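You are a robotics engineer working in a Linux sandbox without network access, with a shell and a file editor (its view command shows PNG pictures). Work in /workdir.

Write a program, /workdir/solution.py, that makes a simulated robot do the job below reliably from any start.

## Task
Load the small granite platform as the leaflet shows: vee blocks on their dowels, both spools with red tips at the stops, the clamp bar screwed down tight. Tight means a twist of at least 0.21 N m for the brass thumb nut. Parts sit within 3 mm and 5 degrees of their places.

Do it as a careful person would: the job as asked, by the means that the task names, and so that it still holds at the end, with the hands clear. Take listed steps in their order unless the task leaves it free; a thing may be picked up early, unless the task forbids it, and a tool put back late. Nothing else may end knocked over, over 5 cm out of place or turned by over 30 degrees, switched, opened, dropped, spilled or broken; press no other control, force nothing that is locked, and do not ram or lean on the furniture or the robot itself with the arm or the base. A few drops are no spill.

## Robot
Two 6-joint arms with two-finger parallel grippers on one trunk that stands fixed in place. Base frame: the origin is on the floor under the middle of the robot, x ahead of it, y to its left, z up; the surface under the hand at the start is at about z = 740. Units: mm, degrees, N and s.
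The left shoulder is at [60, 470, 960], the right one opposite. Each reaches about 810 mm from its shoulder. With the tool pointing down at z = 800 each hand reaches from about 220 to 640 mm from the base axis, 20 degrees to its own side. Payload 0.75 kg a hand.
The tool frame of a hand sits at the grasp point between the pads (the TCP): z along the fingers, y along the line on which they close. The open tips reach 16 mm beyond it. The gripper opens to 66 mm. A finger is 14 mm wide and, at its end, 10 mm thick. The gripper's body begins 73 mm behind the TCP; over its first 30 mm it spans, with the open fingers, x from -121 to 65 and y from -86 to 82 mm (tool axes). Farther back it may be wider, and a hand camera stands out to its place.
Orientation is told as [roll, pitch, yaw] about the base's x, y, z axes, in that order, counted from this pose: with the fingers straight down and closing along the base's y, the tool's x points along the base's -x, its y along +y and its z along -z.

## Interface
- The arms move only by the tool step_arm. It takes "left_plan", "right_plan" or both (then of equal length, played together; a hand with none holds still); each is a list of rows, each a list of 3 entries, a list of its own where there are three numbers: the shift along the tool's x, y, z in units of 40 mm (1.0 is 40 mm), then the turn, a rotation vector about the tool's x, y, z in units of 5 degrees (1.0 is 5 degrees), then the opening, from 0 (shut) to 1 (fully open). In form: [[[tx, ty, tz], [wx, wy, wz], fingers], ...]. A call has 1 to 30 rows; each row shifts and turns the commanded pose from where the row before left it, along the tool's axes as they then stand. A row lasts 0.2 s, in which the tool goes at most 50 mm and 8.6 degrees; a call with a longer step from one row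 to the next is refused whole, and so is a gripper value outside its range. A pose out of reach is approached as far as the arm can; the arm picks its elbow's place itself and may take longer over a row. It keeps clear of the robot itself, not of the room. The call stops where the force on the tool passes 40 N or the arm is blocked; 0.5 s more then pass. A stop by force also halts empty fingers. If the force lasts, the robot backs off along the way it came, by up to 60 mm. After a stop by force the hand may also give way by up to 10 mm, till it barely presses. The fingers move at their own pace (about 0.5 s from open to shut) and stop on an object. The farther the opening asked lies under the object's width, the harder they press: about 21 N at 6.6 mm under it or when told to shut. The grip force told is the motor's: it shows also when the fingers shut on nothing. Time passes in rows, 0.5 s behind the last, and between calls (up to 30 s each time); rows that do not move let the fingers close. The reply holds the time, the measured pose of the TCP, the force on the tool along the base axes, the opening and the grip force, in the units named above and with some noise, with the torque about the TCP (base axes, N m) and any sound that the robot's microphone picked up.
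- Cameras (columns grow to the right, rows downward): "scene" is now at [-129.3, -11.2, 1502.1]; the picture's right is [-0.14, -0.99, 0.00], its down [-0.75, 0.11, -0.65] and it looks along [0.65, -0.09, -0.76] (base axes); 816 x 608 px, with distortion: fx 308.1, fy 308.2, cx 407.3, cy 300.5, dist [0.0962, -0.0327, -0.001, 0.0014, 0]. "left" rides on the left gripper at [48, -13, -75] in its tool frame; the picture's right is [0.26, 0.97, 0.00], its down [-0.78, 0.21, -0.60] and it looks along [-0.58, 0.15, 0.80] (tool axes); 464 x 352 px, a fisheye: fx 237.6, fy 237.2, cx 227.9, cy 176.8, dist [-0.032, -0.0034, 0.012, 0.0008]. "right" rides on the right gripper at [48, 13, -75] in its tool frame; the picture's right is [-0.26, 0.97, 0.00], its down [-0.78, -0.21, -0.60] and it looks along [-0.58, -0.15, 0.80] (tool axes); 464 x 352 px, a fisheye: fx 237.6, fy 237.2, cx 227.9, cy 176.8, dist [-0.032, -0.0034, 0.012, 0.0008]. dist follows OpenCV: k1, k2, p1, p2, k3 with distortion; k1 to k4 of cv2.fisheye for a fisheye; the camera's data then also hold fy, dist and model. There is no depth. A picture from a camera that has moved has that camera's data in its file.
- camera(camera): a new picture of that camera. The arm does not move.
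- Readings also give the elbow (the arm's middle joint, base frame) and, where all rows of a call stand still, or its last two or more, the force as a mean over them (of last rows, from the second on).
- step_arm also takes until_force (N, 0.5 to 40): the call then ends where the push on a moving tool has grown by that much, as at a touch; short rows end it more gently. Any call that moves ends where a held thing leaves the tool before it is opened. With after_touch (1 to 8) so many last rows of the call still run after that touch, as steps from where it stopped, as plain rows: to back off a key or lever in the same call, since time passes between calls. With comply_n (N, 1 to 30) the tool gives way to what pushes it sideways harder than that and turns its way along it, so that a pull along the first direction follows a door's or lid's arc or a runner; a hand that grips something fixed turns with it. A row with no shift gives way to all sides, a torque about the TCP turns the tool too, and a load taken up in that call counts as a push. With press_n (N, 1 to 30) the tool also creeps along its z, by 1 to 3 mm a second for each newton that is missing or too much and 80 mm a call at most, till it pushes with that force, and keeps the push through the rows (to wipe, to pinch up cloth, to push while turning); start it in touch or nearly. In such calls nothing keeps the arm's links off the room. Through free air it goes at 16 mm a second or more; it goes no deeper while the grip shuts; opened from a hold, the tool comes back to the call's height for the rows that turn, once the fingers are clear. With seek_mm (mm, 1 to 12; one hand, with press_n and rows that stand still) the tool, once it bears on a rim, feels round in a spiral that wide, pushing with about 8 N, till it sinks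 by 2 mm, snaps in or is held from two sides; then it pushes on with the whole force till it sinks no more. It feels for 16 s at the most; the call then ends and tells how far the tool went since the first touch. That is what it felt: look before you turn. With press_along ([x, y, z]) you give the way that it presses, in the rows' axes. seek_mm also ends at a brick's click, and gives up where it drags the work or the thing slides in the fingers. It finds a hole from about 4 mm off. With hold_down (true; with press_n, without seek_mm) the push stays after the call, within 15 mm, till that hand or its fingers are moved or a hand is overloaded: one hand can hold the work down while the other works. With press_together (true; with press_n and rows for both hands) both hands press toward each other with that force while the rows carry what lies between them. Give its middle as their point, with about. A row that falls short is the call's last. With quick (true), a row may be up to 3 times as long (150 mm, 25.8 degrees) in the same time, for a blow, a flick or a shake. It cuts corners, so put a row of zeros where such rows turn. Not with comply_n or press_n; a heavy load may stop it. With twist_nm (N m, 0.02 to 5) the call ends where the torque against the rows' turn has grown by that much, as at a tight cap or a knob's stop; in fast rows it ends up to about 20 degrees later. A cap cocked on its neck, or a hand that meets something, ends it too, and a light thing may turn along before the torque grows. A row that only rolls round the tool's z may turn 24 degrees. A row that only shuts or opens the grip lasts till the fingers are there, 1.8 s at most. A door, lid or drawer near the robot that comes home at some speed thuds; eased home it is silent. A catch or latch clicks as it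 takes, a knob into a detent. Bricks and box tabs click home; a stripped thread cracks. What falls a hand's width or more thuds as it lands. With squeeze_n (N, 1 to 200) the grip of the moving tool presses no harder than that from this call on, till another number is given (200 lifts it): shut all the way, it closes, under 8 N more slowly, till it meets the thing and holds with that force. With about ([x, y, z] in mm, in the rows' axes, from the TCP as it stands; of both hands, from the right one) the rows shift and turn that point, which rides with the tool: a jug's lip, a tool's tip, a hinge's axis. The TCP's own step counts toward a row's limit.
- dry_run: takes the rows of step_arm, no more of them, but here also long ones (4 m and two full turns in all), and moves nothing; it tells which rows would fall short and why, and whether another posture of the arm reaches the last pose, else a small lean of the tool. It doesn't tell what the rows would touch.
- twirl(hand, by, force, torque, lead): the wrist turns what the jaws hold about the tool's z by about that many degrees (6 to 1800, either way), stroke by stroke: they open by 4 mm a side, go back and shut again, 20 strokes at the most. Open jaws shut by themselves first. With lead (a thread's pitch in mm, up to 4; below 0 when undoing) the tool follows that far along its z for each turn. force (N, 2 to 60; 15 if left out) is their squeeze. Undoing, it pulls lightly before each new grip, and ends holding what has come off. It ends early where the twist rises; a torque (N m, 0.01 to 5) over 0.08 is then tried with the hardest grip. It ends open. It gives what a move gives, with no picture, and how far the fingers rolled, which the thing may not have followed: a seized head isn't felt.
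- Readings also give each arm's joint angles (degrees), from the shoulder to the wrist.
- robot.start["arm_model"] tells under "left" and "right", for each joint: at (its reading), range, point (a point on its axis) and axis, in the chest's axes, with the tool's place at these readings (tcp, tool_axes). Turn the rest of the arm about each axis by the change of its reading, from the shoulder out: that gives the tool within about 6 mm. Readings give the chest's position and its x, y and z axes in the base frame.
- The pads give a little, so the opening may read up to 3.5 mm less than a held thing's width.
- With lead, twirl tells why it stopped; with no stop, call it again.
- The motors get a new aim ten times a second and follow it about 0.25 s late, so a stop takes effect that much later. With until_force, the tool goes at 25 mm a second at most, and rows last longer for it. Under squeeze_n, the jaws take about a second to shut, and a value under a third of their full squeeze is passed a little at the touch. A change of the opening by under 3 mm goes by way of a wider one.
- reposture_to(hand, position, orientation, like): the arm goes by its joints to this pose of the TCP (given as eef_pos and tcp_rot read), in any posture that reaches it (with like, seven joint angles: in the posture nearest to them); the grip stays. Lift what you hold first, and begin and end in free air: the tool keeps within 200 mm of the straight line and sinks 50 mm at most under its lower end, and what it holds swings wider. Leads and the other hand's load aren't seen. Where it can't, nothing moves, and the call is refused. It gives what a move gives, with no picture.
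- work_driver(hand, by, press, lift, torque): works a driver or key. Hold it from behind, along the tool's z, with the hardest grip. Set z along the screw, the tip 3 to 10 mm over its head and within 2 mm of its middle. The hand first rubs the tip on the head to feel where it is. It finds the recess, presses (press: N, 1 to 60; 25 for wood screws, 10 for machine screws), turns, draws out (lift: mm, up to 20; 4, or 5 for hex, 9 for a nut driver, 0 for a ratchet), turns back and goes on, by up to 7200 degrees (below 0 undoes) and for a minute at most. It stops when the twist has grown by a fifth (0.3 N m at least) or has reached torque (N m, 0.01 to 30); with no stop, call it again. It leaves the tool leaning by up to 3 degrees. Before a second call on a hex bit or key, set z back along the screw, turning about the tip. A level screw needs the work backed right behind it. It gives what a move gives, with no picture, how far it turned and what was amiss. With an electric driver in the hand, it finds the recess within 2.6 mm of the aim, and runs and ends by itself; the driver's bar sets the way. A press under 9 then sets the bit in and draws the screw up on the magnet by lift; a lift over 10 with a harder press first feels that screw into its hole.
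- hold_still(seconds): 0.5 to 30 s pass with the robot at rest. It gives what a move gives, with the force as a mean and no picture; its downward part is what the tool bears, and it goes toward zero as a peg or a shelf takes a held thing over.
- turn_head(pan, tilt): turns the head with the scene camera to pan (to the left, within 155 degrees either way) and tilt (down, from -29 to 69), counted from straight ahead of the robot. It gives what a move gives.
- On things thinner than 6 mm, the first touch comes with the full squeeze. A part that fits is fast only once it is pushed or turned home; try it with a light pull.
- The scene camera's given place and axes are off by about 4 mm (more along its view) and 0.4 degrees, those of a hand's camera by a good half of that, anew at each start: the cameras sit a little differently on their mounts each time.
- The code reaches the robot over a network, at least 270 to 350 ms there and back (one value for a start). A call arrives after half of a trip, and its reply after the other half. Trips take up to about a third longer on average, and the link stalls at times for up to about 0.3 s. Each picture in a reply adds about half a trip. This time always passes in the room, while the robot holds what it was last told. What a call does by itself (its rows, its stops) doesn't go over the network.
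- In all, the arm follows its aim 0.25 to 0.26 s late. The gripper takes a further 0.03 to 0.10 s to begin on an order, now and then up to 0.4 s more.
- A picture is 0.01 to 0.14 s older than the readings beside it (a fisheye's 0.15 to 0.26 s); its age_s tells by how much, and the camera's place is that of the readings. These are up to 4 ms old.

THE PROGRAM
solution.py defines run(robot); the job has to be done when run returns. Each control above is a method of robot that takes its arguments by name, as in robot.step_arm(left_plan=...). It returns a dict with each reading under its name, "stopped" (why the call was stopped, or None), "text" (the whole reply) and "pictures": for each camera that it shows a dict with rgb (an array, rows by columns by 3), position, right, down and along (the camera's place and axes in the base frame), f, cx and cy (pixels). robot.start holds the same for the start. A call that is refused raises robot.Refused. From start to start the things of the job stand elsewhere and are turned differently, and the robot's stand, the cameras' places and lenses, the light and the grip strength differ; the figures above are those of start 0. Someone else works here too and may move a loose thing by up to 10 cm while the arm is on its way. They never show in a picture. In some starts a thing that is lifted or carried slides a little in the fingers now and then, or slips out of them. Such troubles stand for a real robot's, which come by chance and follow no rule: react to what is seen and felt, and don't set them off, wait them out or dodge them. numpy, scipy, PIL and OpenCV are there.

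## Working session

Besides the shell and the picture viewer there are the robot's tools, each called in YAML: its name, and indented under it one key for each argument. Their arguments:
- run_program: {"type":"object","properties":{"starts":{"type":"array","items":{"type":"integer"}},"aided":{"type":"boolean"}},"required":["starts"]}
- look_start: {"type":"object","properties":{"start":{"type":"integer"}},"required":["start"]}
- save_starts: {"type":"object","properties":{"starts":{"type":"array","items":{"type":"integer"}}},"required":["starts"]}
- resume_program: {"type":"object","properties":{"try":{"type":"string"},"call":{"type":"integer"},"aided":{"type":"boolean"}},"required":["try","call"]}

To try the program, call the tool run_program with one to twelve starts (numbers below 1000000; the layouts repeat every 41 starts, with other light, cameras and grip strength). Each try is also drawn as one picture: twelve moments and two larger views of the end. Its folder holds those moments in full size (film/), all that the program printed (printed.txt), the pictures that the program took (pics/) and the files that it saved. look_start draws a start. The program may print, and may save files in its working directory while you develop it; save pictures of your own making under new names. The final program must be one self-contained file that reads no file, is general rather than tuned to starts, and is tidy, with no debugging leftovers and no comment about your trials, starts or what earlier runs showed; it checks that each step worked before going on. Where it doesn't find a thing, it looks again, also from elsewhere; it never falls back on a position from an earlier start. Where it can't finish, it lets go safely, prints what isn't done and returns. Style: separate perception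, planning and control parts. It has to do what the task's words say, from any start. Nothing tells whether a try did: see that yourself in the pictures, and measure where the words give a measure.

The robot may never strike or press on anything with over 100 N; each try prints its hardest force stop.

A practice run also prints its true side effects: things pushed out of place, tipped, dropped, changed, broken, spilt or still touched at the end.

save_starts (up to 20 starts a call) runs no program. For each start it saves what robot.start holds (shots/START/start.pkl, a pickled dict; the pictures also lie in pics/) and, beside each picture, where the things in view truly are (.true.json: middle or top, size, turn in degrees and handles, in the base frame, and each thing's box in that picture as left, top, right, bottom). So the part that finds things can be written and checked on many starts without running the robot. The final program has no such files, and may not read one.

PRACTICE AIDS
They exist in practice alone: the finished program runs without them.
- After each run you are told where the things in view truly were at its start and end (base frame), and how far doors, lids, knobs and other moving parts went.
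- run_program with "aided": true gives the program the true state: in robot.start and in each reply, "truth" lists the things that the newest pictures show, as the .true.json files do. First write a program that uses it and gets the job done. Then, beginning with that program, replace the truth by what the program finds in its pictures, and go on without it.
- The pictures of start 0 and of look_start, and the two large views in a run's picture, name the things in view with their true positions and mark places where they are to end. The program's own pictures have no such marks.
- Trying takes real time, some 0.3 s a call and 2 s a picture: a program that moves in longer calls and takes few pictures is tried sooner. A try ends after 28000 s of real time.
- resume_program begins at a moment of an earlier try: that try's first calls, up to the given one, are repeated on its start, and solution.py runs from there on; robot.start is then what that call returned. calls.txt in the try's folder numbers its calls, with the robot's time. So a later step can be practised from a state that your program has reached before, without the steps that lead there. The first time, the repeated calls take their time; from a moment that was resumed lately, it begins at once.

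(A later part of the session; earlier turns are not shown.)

```bash
cd /workdir; cat src/b_vision.py
```

```text
# ======================================================================================
# Perception
# ======================================================================================

class Picture:
    """A camera's picture with its lens; `pose` is the camera's place as the robot tells it."""

    def __init__(self, data):
        self.rgb = np.asarray(data['rgb'])[..., :3]
        self.size = np.array(self.rgb.shape[1::-1])
        self.focal = np.array([data['f'], data.get('fy', data['f'])], float)
        self.centre = np.array([data['cx'], data['cy']], float)
        self.fisheye = data.get('model') == 'fisheye'
        self.lens = np.r_[np.asarray(data.get('dist', ()), float), np.zeros(5)][:4 if self.fisheye else 5]
        u, _, v = np.linalg.svd(np.array([data['right'], data['down'], data['along']], float).T)
        self.pose = frame(u @ v, data['position'])
        self.channels = self._channels()

    def _channels(self):
        """Brightness and colour contrasts, after making the bright grey surroundings neutral."""
        rgb = self.rgb.astype(np.float32)
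        some = rgb[::4, ::4].reshape(-1, 3)
        light = some.mean(1)
        plain = some[(light > np.percentile(light, 55)) & (some.max(1) < 252) & (np.ptp(some, axis=1) < 0.3 * light)]
        grey = np.median(plain, axis=0) if len(plain) > 50 else np.full(3, 200.0, np.float32)
        r, g, b = np.moveaxis(rgb * (150 / np.maximum(grey, 20)), -1, 0)
        return {'light': (r + g + b) / 3, 'blue': b - r, 'orange': r - b, 'brass': (r + g) / 2 - b, 'red': r - g}

    def mask(self, paint):
        """The pixels that show a paint."""
        if 'is ' + paint not in self.channels:
            light, warm, red = (cv2.GaussianBlur(self.channels[c], (0, 0), 0.6) for c in ('light', 'orange', 'red'))
            hue = red / np.maximum(warm, 1)
            vivid = warm > 12 + 0.2 * light
            self.channels['is ' + paint] = {'blue': -warm > 11 + 0.19 * light, 'brass': vivid & (hue < 0.42),
                                            'orange': vivid & (hue >= 0.42) & (hue < 0.8),
                                            'red': vivid & (hue >= 0.8)}[paint]
        return self.channels['is ' + paint]

    def pixels(self, points):
        """Where points, given in the camera's frame, are seen."""
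        k = self.lens.tolist()
        if self.fisheye:
            off = np.hypot(points[..., 0], points[..., 1]) + 1e-12
            angle = np.arctan2(off, points[..., 2])
            a2 = angle * angle
            flat = points[..., :2] * (angle * (1 + a2 * (k[0] + a2 * (k[1] + a2 * (k[2] + a2 * k[3])))) / off)[..., None]
        else:
            x, y = (np.clip(points[..., i] / np.maximum(points[..., 2], 1e-3), -1.7, 1.7) for i in (0, 1))
            r2 = x * x + y * y
            gain = 1 + r2 * (k[0] + r2 * (k[1] + r2 * k[4]))
            flat = np.stack([x * gain + 2 * k[2] * x * y + k[3] * (r2 + 2 * x * x),
                             y * gain + k[2] * (r2 + 2 * y * y) + 2 * k[3] * x * y], -1)
        return flat * self.focal.astype(flat.dtype) + self.centre.astype(flat.dtype)

    def rays(self, pixels):
        pixels = np.asarray(pixels, float).reshape(-1, 1, 2)
        matrix = np.array([[self.focal[0], 0, self.centre[0]], [0, self.focal[1], self.centre[1]], [0, 0, 1]])
        undo = cv2.fisheye.undistortPoints if self.fisheye else cv2.undistortPoints
        flat = undo(pixels, matrix, self.lens).reshape(-1, 2)
        return unit(np.c_[flat, np.ones(len(flat))])

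    def shows(self, pixels, border=4):
        inside = ((pixels > border) & (pixels < self.size - 1 - border)).all(-1)
        return inside & (norm(pixels - self.centre, axis=-1) < self.size[0] / 2 - border) if self.fisheye else inside

    def sample(self, image, pixels):
        flat = np.resize(pixels.astype(np.float32), (pixels.size // 512 + 1, 256, 2))
        values = cv2.remap(image, flat, None, cv2.INTER_LINEAR, borderMode=cv2.BORDER_REPLICATE)
        return values.ravel()[:pixels.size // 2].reshape(pixels.shape[:-1])


def cast(bodies, rays):
    """Distance and paint of the first thing on each ray; bodies are (shape, pose in the camera's frame)."""
    depth, paint = np.full(len(rays), np.inf), np.full(len(rays), 'none', dtype='U8')
    for shape, pose in bodies:
        eye, ways = -pose[:3, 3] @ pose[:3, :3], rays @ pose[:3, :3]
        for solid in shape.solids:
            to = solid.middle - eye
            near = np.nonzero(to @ to - (ways @ to) ** 2 <= solid.radius ** 2)[0]
            if not len(near):
                continue
            slope = ways[near] @ solid.planes[:, :3].T
            reach = -(solid.planes[:, :3] @ eye + solid.planes[:, 3]) / np.where(np.abs(slope) < 1e-12, 1e-12, slope)
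            enter = np.where(slope < 0, reach, -np.inf).max(1)
            hit = (enter <= np.where(slope >= 0, reach, np.inf).min(1)) & (enter > 0) & (enter < depth[near])
            depth[near[hit]], paint[near[hit]] = enter[hit], solid.paint
    return depth, paint


def edge_rule(inner, outer):
    """The channel in which an outline shows, the sign of its step (0: either) and the least step."""
    colours = ('blue', 'orange', 'brass', 'red')
    if inner in colours:
        return inner, 1, 7
    if inner == 'hole':
        return ('blue', -1, 6) if outer == 'blue' else ('light', -1, 8)
    if inner == 'steel' and outer in colours:
        return outer, -1, 7
    if outer == 'finger':
        return ('light', 1, 12) if inner == 'steel' else None
    if inner == 'plate' and outer in ('granite', 'side'):
        return 'light', 1, 12
    if outer in ('plate', 'none'):
        if inner in ('black', 'granite', 'pallet', 'finger'):
            return 'light', -1, 14
        if inner in ('post', 'stud', 'dowel', 'steel'):
            return 'light', 0, 10
    if inner in ('post', 'stud', 'steel') and outer in ('granite', 'side', 'pallet', 'black'):
        return 'light', 1, 12
    return None


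def outline(picture, shape, pose, others, spacing):
    """Points on a shape's visible outlines: in its frame, in the picture, their normals, the paints on both sides."""
    eye = -pose[:3, 3] @ pose[:3, :3]
    front = shape.faces[..., :3] @ eye + shape.faces[..., 3] > 0
    edges = np.nonzero(front[:, 0] != front[:, 1])[0]
    ends = picture.pixels(carry(pose, shape.ends[edges]))
    counts = np.clip(norm(ends[:, 0] - ends[:, 1], axis=1) / spacing + 0.8, 0, 70).astype(int)
    share = (np.arange(counts.sum()) - np.repeat(np.cumsum(counts) - counts, counts) + 0.5) / np.repeat(counts, counts)
    edges = np.repeat(edges, counts)
    along = shape.ends[edges, 1] - shape.ends[edges, 0]
    points = shape.ends[edges, 0] + along * share[:, None]
    seen, along = carry(pose, points), along @ pose[:3, :3].T
    rays, pixels = unit(seen), picture.pixels(seen)
    out = unit(np.cross(seen, along))
    out *= -np.sign((out * carry(pose, shape.inside[edges])).sum(1))[:, None]
    normals = unit(picture.pixels(seen + along * 1e-3) - pixels)[:, ::-1] * [1, -1]
    normals *= np.sign(((picture.pixels(rays + out * 1e-3) - pixels) * normals).sum(1))[:, None]
    probes = unit(np.concatenate([rays + out * k / picture.focal[0] for k in (0.05, 2.0, -1.2)]))
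    depth, paint = (a.reshape(3, -1) for a in cast([(shape, pose)] + list(others), probes))
    inner = shape.paints[edges]
    good = (picture.shows(pixels) & (rays[:, 2] > 0.3) & (depth[0] > norm(seen, axis=1) - 0.7)
            & (paint[0] == paint[1]) & (paint[2] == inner) & (paint[0] != inner))
    good &= np.array([edge_rule(a, b) is not None for a, b in zip(inner, paint[0])], bool)
    return points[good], pixels[good], normals[good], inner[good], paint[0][good]


def find_edges(picture, pixels, normals, inner, outer, reach):
    """How far along each normal the picture shows the expected edge (nan where it does not)."""
    offsets = np.full(len(pixels), np.nan)
    steps = np.arange(-reach - 1.5, reach + 1.6, 0.5)
    places = steps[2:-2]
    for pair in set(zip(inner, outer)):
        channel, sign, least = edge_rule(*pair)
        these = (inner == pair[0]) & (outer == pair[1])
        normal = normals[these][:, None, None]
        grid = (pixels[these][:, None, None] + normal * steps[:, None, None]
                + normal[..., ::-1] * [1, -1] * np.array([[-1.0], [0], [1]]))
        profile = picture.sample(picture.channels[channel], grid).mean(2)
        drop = profile[:, :-4] - profile[:, 4:]
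        drop = drop * sign if sign else np.abs(drop)
        before, peak, after = drop[:, :-2], drop[:, 1:-1], drop[:, 2:]
        merit = np.where((peak >= before) & (peak >= after) & (peak > least),
                         np.sqrt(np.abs(peak)) * (1 - 0.5 * (places[1:-1] / reach) ** 2), 0)
        at = np.arange(len(merit)), merit.argmax(1)
        fine = 0.25 * (before[at] - after[at]) / np.minimum(before[at] - 2 * peak[at] + after[at], -1e-6)
        offsets[these] = np.where(merit[at] > 0, places[1:-1][at[1]] + fine, np.nan)
    return offsets


class Fit:
    """A shape's pose in the camera's frame, fitted to the picture's edges.

    The pose may shift and turn in the frame `pivot`, by about `spread` (three mm, three degrees).
    `share` of the outline was found where the fit has it; `doubt` is the spread that is left.
    """

    EDGE_NOISE = 0.6

    def __init__(self, picture, shape, pose, others, pivot, spread, reaches=(8, 5, 3, 2), spacing=3.0):
        spread = np.r_[spread[:3], rad(spread[3:])]
        rest, change = inv(pivot) @ pose, np.zeros(6)
        self.pose, self.share, self.count, self.doubt = pose, 0.0, 0, spread
        self.weight = np.zeros((6, 6))
        for reach in reaches:
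            points, pixels, normals, inner, outer = outline(picture, shape, self.pose, others, spacing)
            offsets = find_edges(picture, pixels, normals, inner, outer, reach)
            found = np.isfinite(offsets)
            if found.sum() < 6:
                self.share = 0.0
                return
            points, normals = carry(rest, points[found]), normals[found]
            aims = pixels[found] + normals * offsets[found, None]
            for scale in reach * np.array([0.6, 0.4, 0.3, 0.25, 0.25]):
                turned = points @ twist(change)[:3, :3].T
                seen = carry(pivot, turned + change[:3])
                now = picture.pixels(seen)
                misses = ((now - aims) * normals).sum(1)
                slope = np.stack([((picture.pixels(seen + pivot[:3, i] * 0.01) - now) * normals).sum(1) * 100
                                  for i in range(3)], 1)
                slope = np.c_[slope, np.cross(turned, slope)]
                trust = 1 / (1 + (misses / scale) ** 2) ** 1.5 / max(self.EDGE_NOISE, scale) ** 2
                self.weight = slope.T @ (slope * trust[:, None])
                total = self.weight + np.diag(spread ** -2.0)
                change = change - np.linalg.solve(total, slope.T @ (trust * misses) + change / spread ** 2)
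            self.pose = pivot @ twist(change) @ rest
            self.count = int((np.abs(misses) < 0.9).sum())
            self.share, self.doubt = self.count / len(found), np.sqrt(np.diag(inv(total)))
        self.change = change


def finger_bodies(mount, opening, shapes=FINGER_COVER):
    """The fingers as their own camera sees them; `mount` is the tool's pose in the camera's frame."""
    return [(shapes[s], mount @ shift(0, s * opening / 2, 0)) for s in (-1, 1)]


def rim(half_x, half_y, z, count=14):
    """Points round a rectangle: near side, far side, right side, left side."""
    t = np.linspace(-1, 1, count)
    one = np.ones(count)
    return np.concatenate([np.c_[x * half_x, y * half_y, z * one] for x, y in ((-one, t), (one, t), (t, -one), (t, one))])


def grid_of(xs, ys, z):
    return np.stack(np.meshgrid(xs, ys, [z]), -1).reshape(-1, 3)


def search_pattern(picture, bright, dark, cap, places, yaws):
    """The upright pose at which a thing's `bright` points most outshine its `dark` ones, pair by pair."""
    light = cv2.GaussianBlur(picture.channels['light'], (0, 0), 0.8) / 150
    view = inv(picture.pose)

    def best_of(places, yaws):
        seen = carry(view, places).astype(np.float32)[:, None, None]
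        arms = [(carry(turn(2, yaw), [bright, dark]) @ view[:3, :3].T).astype(np.float32) for yaw in yaws]
        values = np.array([picture.sample(light, picture.pixels(seen + arm)) for arm in arms])
        scores = np.clip((values[:, :, 0] - values[:, :, 1]) / cap, -1, 1).mean(-1)
        best = np.unravel_index(np.argsort(-scores, axis=None)[:5], scores.shape)
        return [(scores[i, j], places[j], yaws[i]) for i, j in zip(*best)]

    near = np.arange(-8, 8.1, 2)
    score, place, yaw = max((best_of(place + grid_of(near, near, 0), yaw + (yaws[1] - yaws[0]) * np.arange(-3, 4) / 4)[0]
                             for _, place, yaw in best_of(places, yaws)), key=lambda found: found[0])
    return score, shift(place) @ turn(2, yaw)


def find_platform(picture):
    """The platform's pose in the scene picture: a bright plate on a dark slab. None if it is not there."""
    bright = np.r_[rim(60, 106, 0, 7), rim(104, 150, -62, 7)[:7]]
    dark = np.r_[rim(79, 130, -12, 7), rim(90, 140, -45, 7)[:7]]
    places = grid_of(np.arange(380, 760, 8.0), np.arange(-300, 320, 8.0), PLATE_Z)
    score, pose = search_pattern(picture, bright, dark, 0.6, places, rad(np.arange(-24, 25, 6)))
    seen = inv(picture.pose) @ pose
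    fit = Fit(picture, PLATFORM, seen, [], seen, [6, 6, 0.01, 0.01, 0.01, 3], (3, 2, 2))
    return picture.pose @ fit.pose if score > 0.4 and fit.share > 0.3 else None


def find_leaflet(picture, platform):
    """The pose of the leaflet behind the platform; as near as it could stand where it does not show."""
    lean = turn(1, LEAFLET_LEAN)
    face = lean @ shift(0, 0, 152) @ turn(1, np.pi / 2)
    x, y, _ = platform[:3, 3]
    places = grid_of(x + np.arange(90, 260, 6.0), y + np.arange(-240, 240, 6.0), TABLE_Z)
    score, pose = search_pattern(picture, carry(face, rim(148, 206, 0, 9)), carry(face, rim(160, 218, 0, 9)), 0.2,
                                 places, rad(np.arange(-21, 22, 3)))
    return (pose if score > 0.35 else shift(x + 100, y, TABLE_Z)) @ lean


def find_pallet(picture, platform):
    """The pose of the dark pallet in the scene picture, or None."""
    places = grid_of(np.arange(200, platform[0, 3] + 60, 11.0), np.arange(-400, 500, 11.0), TABLE_Z)
    places = places[(np.abs(places - platform[:3, 3])[:, :2] > [120, 180]).any(1)]
    _, pose = search_pattern(picture, rim(90, 62, 17, 7), rim(66, 24, 30, 7), 0.5, places, rad(np.arange(0, 180, 15)))
    seen = inv(picture.pose) @ pose
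    fit = Fit(picture, PALLET, seen, [(PLATFORM, inv(picture.pose) @ platform)], seen,
              [8, 8, 0.01, 0.01, 0.01, 8], (5, 3, 2), 2.0)
    return picture.pose @ fit.pose if fit.share > 0.6 else None


def register_platform(picture, guess, mount, others):
    """Fit the platform in a hand's picture whose camera pose may be several degrees off."""
    coarse = np.stack(np.meshgrid(*(np.arange(0, n, 2.0) for n in picture.size)), -1)
    hidden = np.isfinite(cast(others, picture.rays(coarse))[0]).reshape(coarse.shape[:2]) | ~picture.shows(coarse)
    hidden = cv2.resize(hidden.astype(np.uint8), tuple(picture.size), interpolation=cv2.INTER_NEAREST)
    tone = np.where(cv2.dilate(hidden, np.ones((9, 9))) > 0, 0, np.clip((picture.channels['light'] - 90) / 30, -1, 1))
    tone = cv2.GaussianBlur(tone.astype(np.float32), (0, 0), 2)
    points = carry(inv(mount) @ guess, np.r_[rim(62, 109, 0), rim(79, 128, -12), rim(100, 162, -12)])
    signs = np.repeat([1.0, -1.0, 0.5], len(points) // 3)
    spread = np.r_[7, 7, 7, rad([3.5] * 3)]
    tries = np.random.default_rng(0).normal(size=(6000, 6))
    moved = np.einsum('nij,kj->nki', Rotation.from_rotvec(tries[:, 3:] * spread[3:]).as_matrix(), points)
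    pixels = picture.pixels(carry(mount, moved + (tries * spread)[:, None, :3]))
    score = (picture.sample(tone, pixels) * picture.shows(pixels) * signs).mean(1) - 0.002 * (tries ** 2).sum(1)
    fits = []
    for k in np.argsort(-score)[:6]:
        start = mount @ twist(tries[k] * spread) @ inv(mount) @ guess
        fits.append(Fit(picture, PLATFORM, start, others, mount, [10, 10, 10, 4, 4, 4], (10, 7, 5, 3, 2), 4.0))
        if fits[-1].share > 0.75:
            break
    return max(fits, key=lambda fit: fit.share)


def find_mount(picture, tool, opening):
    """The tool's pose in its camera's frame, set right by where the picture shows the fingertips."""
    told = inv(picture.pose) @ tool
    fingers = Shape([(corners * [1, s, 1] + [0, s * opening / 2, 0], 'finger')
                     for s in (-1, 1) for corners in finger_pieces()])
    fit = Fit(picture, fingers, told, [], frame(told[:3, :3]), [2.5] * 3 + [0.3] * 3, (20, 14, 8, 5, 3, 2), 4.0)
    return shift(carry(fit.pose, PAD) - carry(told, PAD)) @ told if fit.share > 0.4 else None


class Patch:
    """The picture round one spot, straightened, with the pixels of one paint at +1, hidden ones at 0, others at -1."""

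    def __init__(self, picture, camera, spot, kind, others):
        self.kind, self.eye = kind, camera[:3, 3]
        self.half, distance = 56, norm(spot - self.eye)
        self.focal = distance * self.half / (1.9 * kind.radius + 14)
        ahead = unit(carry(inv(camera), spot))
        straight = least_turn([0, 0, 1.0], ahead)
        self.camera = camera @ straight
        steps = np.arange(-self.half, self.half + 1) / self.focal
        rays = unit(carry(straight, grid_of(steps, steps, 1.0)))
        pixels = picture.pixels(rays)
        paint = picture.sample(picture.mask(kind.paint).astype(np.float32), pixels) * 2 - 1
        hidden = ~picture.shows(pixels, 0) | (cast(others, rays)[0] < distance - 0.6 * kind.radius)
        self.image = np.where(hidden & (paint < 0), 0, paint).reshape(len(steps), -1).astype(np.float32)

    def pixels(self, points):
        seen = carry(inv(self.camera), points)
        return seen[..., :2] / seen[..., 2:] * self.focal + self.half

    def match(self, pose):
        """Slide the part's silhouette over the patch; gives the agreement and the pose that is moved there."""
        drawn = np.zeros(self.image.shape, np.uint8)
        solids = [s for s in self.kind.shape.solids if s.paint != 'hole']
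        for solid in sorted(solids, key=lambda s: -norm(carry(pose, s.middle) - self.eye)):
            hull = cv2.convexHull((self.pixels(carry(pose, solid.corners)) * 16).astype(np.int32))
            cv2.fillConvexPoly(drawn, hull, int(solid.paint == self.kind.paint), cv2.LINE_8, 4)
        if not drawn.any():
            return 0.0, pose
        ring = cv2.dilate(drawn, np.ones((9, 9))) - drawn
        x, y, w, h = cv2.boundingRect(drawn + ring)
        pattern = (drawn / drawn.sum() - ring / ring.sum())[y:y + h, x:x + w].astype(np.float32) / 2
        _, score, _, (u, v) = cv2.minMaxLoc(cv2.matchTemplate(self.image, pattern, cv2.TM_CCORR))
        middle = carry(pose, self.kind.middle)
        ray = self.camera[:3, :3] @ np.r_[self.pixels(middle) + [u - x, v - y] - self.half, self.focal]
        return score, shift(self.eye + ray * (middle[2] - self.eye[2]) / ray[2] - middle) @ pose


def fit_part(picture, camera, part, others, spread, reaches=(8, 5, 3, 2)):
    """Fit a part's pose, which may shift and turn about its middle along the room's axes."""
    seen = inv(camera)
    return Fit(picture, part.kind.shape, seen @ part.pose, others, seen @ shift(part.middle), spread, reaches, 2.0)


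def paint_rays(picture, camera, kind):
    """The rays, in the room, to the blobs of a part's paint; the largest blob comes first."""
    _, _, stats, centres = cv2.connectedComponentsWithStats(picture.mask(kind.paint).astype(np.uint8))
    rays = []
    for area, centre in sorted(zip(stats[1:, cv2.CC_STAT_AREA], map(tuple, centres[1:])), reverse=True)[:30]:
        ray = camera[:3, :3] @ picture.rays(centre)[0]
        distance = (camera[2, 3] - TABLE_Z) / max(-ray[2], 1e-6)
        if distance < 1600 and area >= max(8, 70 * (picture.focal[0] / distance) ** 2):
            rays.append(ray)
    return rays


def at_height(camera, ray, z):
    return camera[:3, 3] + ray * (z - camera[2, 3]) / ray[2]


def match_part(picture, camera, kind, ray, stand, others):
    """The agreement and pose of a part that shows on a ray and lies as `stand` does, but for its place and yaw."""
    painted = np.mean([s.middle for s in kind.shape.solids if s.paint == kind.paint], axis=0)
    spot = at_height(camera, ray, carry(stand, painted)[2])
    patch = Patch(picture, camera, spot, kind, others)
    axial = kind.round and abs(stand[2, 2]) > 0.99
    poses = [turn(2, yaw) @ stand for yaw in rad(np.arange(0, 1 if axial else 360, 10 if kind is BAR else 15))]
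    pose = max((patch.match(shift(spot - carry(pose, painted)) @ pose) for pose in poses), key=lambda m: m[0])[1]
    return max((patch.match(turned_about(pose, turn(2, yaw), carry(pose, kind.middle)))
                for yaw in rad([0] if axial else [-6, -3, 0, 3, 6])), key=lambda m: m[0])


def stands_on(room, camera, kind, ray):
    """The ways in which a part that shows on a ray may lie, each with a handicap for the less usual ones."""
    stands = []
    for floor in (TABLE_Z, PLATE_Z, PLATE_Z - 12):
        spot = at_height(camera, ray, floor + 12)
        if room.in_work_area(spot) and floor in room.floors(spot, 20):
            stands += [(shift(0, 0, floor) @ rest, 0.06 * (k > 0) + 0.03 * (floor > TABLE_Z))
                       for k, rest in enumerate(kind.rests[:1] if kind is SPOOL else kind.rests)]
    tip = at_height(camera, ray, POCKET_Z + 85)
    if kind is SPOOL and room.in_work_area(tip) and TABLE_Z in room.floors(tip, -20):
        stands.append((shift(0, 0, POCKET_Z + 50), 0.0))
    return stands


def find_parts(picture, camera, room, kind, others, near=None):
    """The loose parts of one kind in a picture, all or those within 130 mm of a point."""
    parts, others = [], list(others)
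    for ray in paint_rays(picture, camera, kind):
        taken = parts + [part for part in room.seated.values() if part.kind is kind]
        if near is not None and norm(np.cross(near - camera[:3, 3], ray)) > 130:
            continue
        if any(norm(np.cross(part.middle - camera[:3, 3], ray)) < min(kind.radius * 0.6, 14) for part in taken):
            continue
        matches = [(match_part(picture, camera, kind, ray, stand, others), handicap)
                   for stand, handicap in stands_on(room, camera, kind, ray)]
        matches = sorted(((score - handicap, pose) for (score, pose), handicap in matches), key=lambda m: -m[0])
        if matches and matches[0][0] > 0.5:
            part = Part(kind, matches[0][1], [pose for score, pose in matches[1:3] if score > matches[0][0] - 0.15])
            if all(norm(part.middle - other.middle) > 17 for other in taken):
                parts.append(part)
    return parts


class Calibration:
    """Where one hand truly is. The joints' offsets and the arm's place are learnt from views of the platform."""

    SPREAD = np.r_[rad([1.5] * 6), 7, 7, 5, 1, 1, 1, rad([0.4] * 3)]
    SCATTER = np.diag(np.r_[[0.8] * 3, rad([0.25] * 3)] ** 2)
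    DRIFT = np.diag(np.r_[[3.0] * 3, rad([0.8] * 3)] ** 2)

    def __init__(self, model, told, mount):
        self.model, self.told, self.mount = model, told, mount
        self.errors, self.views = np.zeros(15), []
        self.local = np.eye(4)      # what the newest view adds; it holds only near that view

    def tool(self, q):
        return shift(self.errors[6:9]) @ self.model.pose(q + self.errors[:6]) @ twist(self.errors[9:]) @ self.local

    def joints(self, tools):
        """The readings at which the tool truly has these poses, and the reach left over."""
        q, left = self.model.solve(shift(-self.errors[6:9]) @ tools @ inv(twist(self.errors[9:]) @ self.local))
        return q - self.errors[:6], left

    def learn(self, q, tool, weight, lasting):
        self.local = np.eye(4)
        noise = inv(weight + np.eye(6) * 1e-6)
        if lasting:
            self.views = self.views[:6] + self.views[6:][-30:] + [(q, tool, inv(noise + self.SCATTER))]
            for _ in range(3):
                total, pull = np.diag(self.SPREAD ** -2.0), -self.errors / self.SPREAD ** 2
                for at, seen, trust in self.views:
                    now = self.tool(at)
                    miss = untwist(inv(now) @ seen)
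                    slope = np.c_[self.model.jacobian(at), np.r_[now[:3, :3].T, np.zeros((3, 3))], np.eye(6)]
                    trust = trust / np.sqrt(1 + miss @ trust @ miss / 20)
                    total, pull = total + slope.T @ trust @ slope, pull + slope.T @ trust @ miss
                self.errors = self.errors + np.linalg.solve(total, pull)
        self.local = twist(self.DRIFT @ np.linalg.solve(self.DRIFT + noise, untwist(inv(self.tool(q)) @ tool)))


class Sight:
    """A picture of a hand's camera, with the hand's pose at that moment."""

    def __init__(self, picture, calibration, opening, room):
        self.picture, self.calibration, self.room = picture, calibration, room
        self.q = calibration.model.solve(picture.pose @ calibration.told)[0]
        self.covers = finger_bodies(calibration.mount, opening)

    @property
    def tool(self):
        return self.calibration.tool(self.q)

    @property
    def camera(self):
        return self.tool @ inv(self.calibration.mount)

    def locate_hand(self, lasting=True):
        """Set the hand's pose right by the platform; tells whether the platform showed well enough."""
        mount, guess = self.calibration.mount, inv(self.camera) @ self.room.platform
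        others = self.covers + self.room.bodies(self.camera, platform=False)
        if self.calibration.views:
            fits = [Fit(self.picture, PLATFORM, guess, others, mount, [4, 4, 4, 1.2, 1.2, 1.2], reaches)
                    for reaches in ((5, 3, 2), (12, 8, 5, 3, 2))]
            fit = max(fits, key=lambda fit: fit.count)
        if not self.calibration.views or fit.share < 0.6:
            fit = register_platform(self.picture, guess, mount, others)
        if fit.share < 0.6 or fit.count < 40:
            return False
        self.calibration.learn(self.q, self.room.platform @ inv(fit.pose) @ mount, fit.weight, lasting)
        return True

    def measure(self, part, spread, poses=None):
        """The best fit of a part, from its pose or from each of several; the fit's pose is made the room's."""
        others = self.covers + self.room.bodies(self.camera, without=part)
        scale = self.picture.focal[0] / norm(part.middle - self.camera[:3, 3])
        wide = float(np.clip(1.2 * spread[0] * scale, 5, 14))
        fits = [fit_part(self.picture, self.camera, Part(part.kind, pose), others, spread, reaches)
                for pose in poses or [part.pose] for reaches in ((4, 3, 2), (wide, 0.6 * wide, 3, 2))]
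        fit = max(fits, key=lambda fit: fit.share)
        fit.pose = self.camera @ fit.pose
        return fit

    def measure_held(self, kind, held, searching):
        """The pose in the tool's frame of the part between the fingers, or None; `held` is the pose expected."""
        mount = self.calibration.mount
        others = self.covers + self.room.bodies(self.camera)
        pivot, best = mount @ shift(PAD), None
        tries = [(0, 0, 0)] + [(x, z, a) for a in (0, -12, 12, -25, 25, -45, 45)
                               for x, z in ((0, 0), (0, 5), (5, 0), (-5, 0))] * searching
        for x, z, angle in tries:
            start = mount @ shift(x, 0, z) @ turned_about(held, turn(1, rad(angle)), PAD)
            for reaches in ((4, 3, 2), (12, 8, 5, 3, 2)):
                fit = Fit(self.picture, kind.shape, start, others, pivot, [3, 1.5, 3, 3, 8, 6], reaches, 2.5)
                best = fit if best is None or fit.share > best.share else best
            if best.share > 0.8:
                break
        if best.share < 0.5 or best.count < 25:
            return None
        self.covers = self.covers + [(kind.shape, best.pose)]
        return inv(mount) @ best.pose
```

```bash
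cd /workdir; cat src/c_planning.py
```

```text
# ======================================================================================
# Planning: obstacles, grips, ways of the arm
# ======================================================================================

def skin(corners, spacing):
    """Points all over a convex piece."""
    corners = np.asarray(corners, float)
    points = [corners]
    for a, b, c in corners[ConvexHull(corners).simplices]:
        n = int(2 * max(norm(a - b), norm(b - c), norm(c - a)) / spacing) + 1
        i, j = np.array([(i, j) for i in range(n + 1) for j in range(n + 1 - i)]).T[..., None] / n
        points.append(a + (b - a) * i + (c - a) * j)
    points = np.concatenate(points)
    _, first = np.unique((points / spacing).round(), axis=0, return_index=True)
    return np.r_[corners, points[first]]


FINGER_SKIN = np.concatenate([skin(piece, spacing) for piece, spacing in zip(finger_pieces(), (4.5, 9, 12))])
BODY_SKIN = np.concatenate([skin(box(-22, 22, -86, 86, -103, -73), 11), skin(box(-121, -22, -24, 24, -135, -82), 11),
                            skin(box(-38, 38, -38, 38, -240, -103), 25)])
CAMERA_SKIN = skin([(x, y, z) for x, z in ((41, -80), (55, -70), (65, -84), (51, -95)) for y in (2, 26)], 7)


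def hand_skin(side, opening):
    """Points on a hand in its tool frame, and the room to be left round each."""
    finger = FINGER_SKIN + [0, opening / 2, 0]
    points = np.concatenate([finger, finger * [1, -1, 1], BODY_SKIN, CAMERA_SKIN * [1, -SIDES[side], 1]])
    return points, np.interp(-points[:, 2], [-12, 20, 75, 130], [1.0, 1.8, 3, 7])


def part_skin(kind):
    return np.concatenate([skin(box(*bounds[:6]), 7) for bounds in kind.bulk])


class Obstacles:
    """Boxes and cylinders that the hands keep clear of."""

    def __init__(self, placed):
        self.placed = placed
        bounds = np.array([b[:6] for _, b in placed], float).reshape(-1, 3, 2)
        self.frames = np.array([inv(pose @ shift(b.mean(1))) for (pose, _), b in zip(placed, bounds)])
        self.halves = (bounds[..., 1] - bounds[..., 0]) / 2
        self.round = np.array([len(b) > 6 for _, b in placed])

    @classmethod
    def of(cls, room, without=None):
        fixed = [(-2000, 2000, -2000, 2000, -400, -62), (-90, 90, -150, 150, -62, -12), (-68, 68, -115, 115, -12, 0)]
        for s in (-1, 1):
            y = s * STUD_Y
            fixed += [(-8, 8, y - 8, y + 8, 0, POST_TOP, True), (-4, 4, y - 4, y + 4, 0, STUD_TOP, True),
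                      (STOP_X, 64, s * SLOT - 6, s * SLOT + 6, 0, 35)]
            fixed += [(x - 3, x + 3, s * d - 3, s * d + 3, 0, DOWEL_TOP, True) for x in (-SLOT, SLOT) for d in (16, 60)]
        placed = [(room.platform, bounds) for bounds in fixed] + [(room.leaflet, (-8, 60, -220, 220, -30, 315))]
        placed += [(room.pallet, (-78, 78, -38, 38, 0, 35))] * (room.pallet is not None)
        return cls(placed + [(part.pose, bounds) for part in room.parts(without) for bounds in part.kind.bulk])

    def plus(self, pose, bulk):
        return Obstacles(self.placed + [(pose, bounds) for bounds in bulk])

    def distances(self, points, which=slice(None)):
        frames, halves = self.frames[which], self.halves[which]
        local = np.abs(points @ frames[:, :3, :3].transpose(0, 2, 1) + frames[:, None, :3, 3])
        round_ = self.round[which]
        local[round_, :, 0], local[round_, :, 1] = np.hypot(local[round_, :, 0], local[round_, :, 1]), 0
        out = local - halves[:, None]
        most = np.maximum(np.maximum(out[..., 0], out[..., 1]), out[..., 2])
        np.maximum(out, 0, out=out)
        return np.sqrt(np.einsum('ijk,ijk->ij', out, out)) + np.minimum(most, 0)

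    def gaps(self, pose, points):
        """The room, up to 25 mm, round each of the points that ride on a pose."""
        points = carry(pose, points)
        near = self.distances(points[::25]).min(1) < 60
        return self.distances(points, near).min(0, initial=25.0)

    def clearance(self, pose, points, margins):
        return (self.gaps(pose, points) - margins).min()


def effort(calibration, tools):
    """How awkward tool poses are for an arm; infinite where it cannot take them."""
    q, left = calibration.joints(tools)
    tilt = deg(np.arccos(np.clip(-tools[..., 2, 2], -1, 1)))
    leeway = deg(calibration.model.leeway(q))
    cost = (tilt / 50) ** 2 + np.maximum(0, 1.2 - left / 25) ** 2 + np.maximum(0, 1.1 - leeway / 16) ** 2
    return np.where((left > 4) & (leeway > 2.5) & (tilt < 72), cost, np.inf)


def backed_off(tool, distance):
    """The pose from which an empty hand comes in: back along the fingers and up."""
    return shift(unit(np.array([0, 0, 1.0]) - 1.5 * tool[:3, 2]) * distance) @ tool


class Station:
    """The ways in which one hand can grip a part at one pose, and lift it by `rise`.

    `gap` is the room on either side of the part between the open fingers.
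    """

    def __init__(self, hand, kind, pose, rise, gap, obstacles, on_table=False):
        self.hand, self.kind, self.pose, self.rise, self.gap, self.obstacles = hand, kind, pose, rise, gap, obstacles
        twins = kind.twins
        if kind.round and abs(pose[2, 2]) < 0.9:
            pose = pose @ turn(2, np.arctan2(-pose[2, 0], pose[2, 1]))
            twins = twins[::12] if on_table else twins
        self.poses = pose @ twins
        self.tools = self.poses[:, None] @ kind.grips
        self.costs = np.full(self.tools.shape[:2], np.inf)
        down = self.tools[..., 2, 2] < -0.3
        tools = self.tools[down]
        self.costs[down] = (effort(hand.calibration, tools) + effort(hand.calibration, shift(0, 0, rise) @ tools)) / 2
        self.checked = np.zeros(self.costs.shape, bool)
        self.with_part = None

    def confirm(self, grip):
        """Whether the cheapest way with this grip is known to be clear; if it is not known, it is checked."""
        way = self.costs[:, grip].argmin(), grip
        if self.checked[way]:
            return True
        self.checked[way] = True
        self.with_part = self.with_part or self.obstacles.plus(self.pose, self.kind.bulk)
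        points, margins = hand_skin(self.hand.side, self.kind.widths[grip] + 2 * self.gap)
        tool, room = self.tools[way], 3.0
        for distance in (0, 12, 26, 45):
            room = min(room, (self.with_part.gaps(backed_off(tool, distance), points) / margins).min())
            if room < 1:
                break
        reachable = room >= 1 and np.isfinite(effort(self.hand.calibration, backed_off(tool, 45)))
        self.costs[way] += 0.4 * (3 - room) ** 2 if reachable else np.inf
        return False


class Leg:
    """One carry by one hand, from a station to another one."""

    def __init__(self, part, start, end, seat):
        self.part, self.start, self.end, self.seat, self.hand = part, start, end, seat, start.hand
        self.grip = 0

    def cost(self):
        costs = self.start.costs.min(0) + self.end.costs.min(0) + self.part.kind.grip_costs
        self.grip = costs.argmin()
        return costs[self.grip]

    def confirm(self):
        return self.end.confirm(self.grip) and self.start.confirm(self.grip)

    def pose_at(self, station):
        return station.poses[station.costs[:, self.grip].argmin()]


def free_places(room, kind, obstacles, rests):
    """Poses on the open table at which a part may be laid down to be gripped anew."""
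    x0, y0, _ = room.platform[:3, 3]
    spots = grid_of(x0 + np.arange(-235, 40, 30.0), y0 + np.arange(-360, 361, 30.0), TABLE_Z + 25)
    gaps = obstacles.distances(spots, slice(1, None)).min(0)
    spots, gaps = spots[gaps > 40], gaps[gaps > 40]
    chance, points, places = np.random.default_rng(len(spots)), part_skin(kind)[::3], []
    for k in chance.integers(len(spots), size=500 if len(spots) else 0):
        rest = rests[chance.integers(len(rests))]
        pose = shift(spots[k, 0], spots[k, 1], TABLE_Z) @ turn(2, chance.uniform(-np.pi, np.pi)) @ rest
        placed = carry(pose, points)
        gap = obstacles.distances(placed, slice(1, None)).min()
        if gap > 22 and placed[:, 0].min() > x0 - 275:
            rolls_off = abs(pose[1, 2]) if kind.round else 0.0
            places.append((pose, 25 / gap + 1.5 * rolls_off))
    return places[:260]


def plan_carry(room, hands, parts, seat, shun=()):
    """The first leg of the easiest way to bring one of the parts to a seat, directly or by way of the table."""
    kind, target = seat.kind, room.platform @ seat.pose
    options = []
    for part in parts:
        obstacles = Obstacles.of(room, without=part)
        rise = 30.0 if kind is SPOOL and abs(part.pose[2, 2]) > 0.9 else 15.0
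        starts = [Station(hand, kind, part.pose, rise, 6.5, obstacles) for hand in hands]
        ends = [Station(hand, kind, target, seat.rise + 4, 3.5, obstacles) for hand in hands]
        for station in starts + ends:
            for hand, grip, cost in shun:
                station.costs[:, grip] += cost * (hand is station.hand)
        options += [(0.0, [Leg(part, start, end, seat)]) for start, end in zip(starts, ends)]
        if part is parts[0]:
            for pose, cost in free_places(room, kind, obstacles, kind.rests[:1]):
                stops = [Station(hand, kind, pose, 15.0, 6.5, obstacles, True) for hand in hands]
                options += [(1.0 + cost, [Leg(part, start, stops[i], None), Leg(part, stops[j], end, seat)])
                            for i, start in enumerate(starts) for j, end in enumerate(ends)]
    return cheapest(options)


def cheapest(options):
    """The first leg of the cheapest option; an option's grips are checked for room only when it is in the lead."""
    queue = [(0.0, k) for k in range(len(options))]
    for _ in range(60000):
        if not queue:
            break
        bound, k = heapq.heappop(queue)
        extra, legs = options[k]
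        cost = extra + sum(leg.cost() for leg in legs)
        if cost <= bound + 1e-9 and all(leg.confirm() for leg in legs[::-1]):
            legs[0].total = cost
            return legs[0]
        if np.isfinite(cost):
            heapq.heappush(queue, (cost, k))
    return None


def tool_pose(position, tilt=0.0, heading=0.0, roll=0.0):
    """The fingers point down, leaning by `tilt` toward `heading`."""
    return shift(position) @ turn(2, heading) @ turn(1, -tilt) @ turn(2, roll) @ turn(1, np.pi)


def plan_view(hand, obstacles, point, distance, heading=None, tilt=0.0):
    """A pose from which the hand's camera sees a point clear of the open fingers, as near as can be to a wish."""
    model = hand.calibration.model
    outward = np.arctan2(*(point - model.shoulder)[1::-1])
    heading = outward if heading is None else heading
    spot = inv(hand.calibration.mount)[:3, 3] + distance * unit(np.array([-0.3, 0.15 * SIDES[hand.side], 1]))
    wishes = np.array([(t, outward + h, r) for t in rad(np.arange(0, 56, 8)) for h in rad(np.arange(-90, 91, 15))
                       for r in rad([-40, 0, 40])])
    tools = np.array([tool_pose(point, *wish) @ shift(-spot) for wish in wishes])
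    costs = effort(hand.calibration, tools) + (wishes[:, 1] - heading) ** 2 + 4 * (wishes[:, 0] - tilt) ** 2
    costs += 0.3 * np.abs(wishes[:, 2])
    for k in np.argsort(costs)[:80]:
        if np.isfinite(costs[k]) and obstacles.clearance(tools[k], *hand_skin(hand.side, FULL_OPENING)) > 14:
            return tools[k]
    return None


def raised(calibration, q, height):
    """The joints with the tool lifted to a height, and drawn in as far as the arm's length calls for."""
    model, tool = calibration.model, calibration.tool(q)
    tool = shift(0, 0, max(height - tool[2, 3], 0)) @ tool
    wrist = carry(tool, [0, 0, -model.HAND]) - model.shoulder
    out = norm(wrist[:2])
    spare = np.sqrt(max(592 ** 2 - wrist[2] ** 2, 1)) - out
    q = calibration.joints(shift(*(wrist[:2] / out * min(spare, 0)), 0) @ tool)[0]
    return np.clip(q, model.LOW + rad(3), model.HIGH - rad(3))


def way_room(calibration, obstacles, waypoints, points, margins):
    """By how much a way through joint waypoints keeps its distance; next to its ends less of it is asked."""
    tools = []
    for a, b in zip(waypoints, waypoints[1:]):
        count = int(np.abs((b - a) * [650, 650, 500, 250, 250, 130]).max() / 14) + 1
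        tools += [calibration.tool(a + (b - a) * k / count) for k in range(count)]
    tools.append(calibration.tool(waypoints[-1]))
    rooms = np.array([obstacles.clearance(tool, points, margins) for tool in tools])
    gone = np.r_[0, np.cumsum(norm(np.diff([tool[:3, 3] for tool in tools], axis=0), axis=1))]
    asked = np.minimum(np.minimum(rooms[0] + 0.12 * gone, rooms[-1] + 0.12 * (gone[-1] - gone)) - 3, 14)
    return (rooms - asked).min()


def plan_way(hand, obstacles, start, goal, points, margins):
    """Joint waypoints from one posture to another, over the things in between."""
    calibration, best = hand.calibration, (-4.0, None)
    for height, via in ((0, 0), (850, 0), (915, 0), (975, 0), (930, 1), (1010, 1)):
        ends = [[raised(calibration, q, height)] * int(calibration.tool(q)[2, 3] < height - 8) for q in (start, goal)]
        way = ends[0] + [hand.home] * via + ends[1] + [goal]
        room = way_room(calibration, obstacles, [start] + way, points, margins)
        if room >= 0:
            return way
        best = max(best, (room, way), key=lambda found: found[0])
    if best[1] is None:
        raise Setback(f'no clear way for the {hand.side} hand')
    return best[1]
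```

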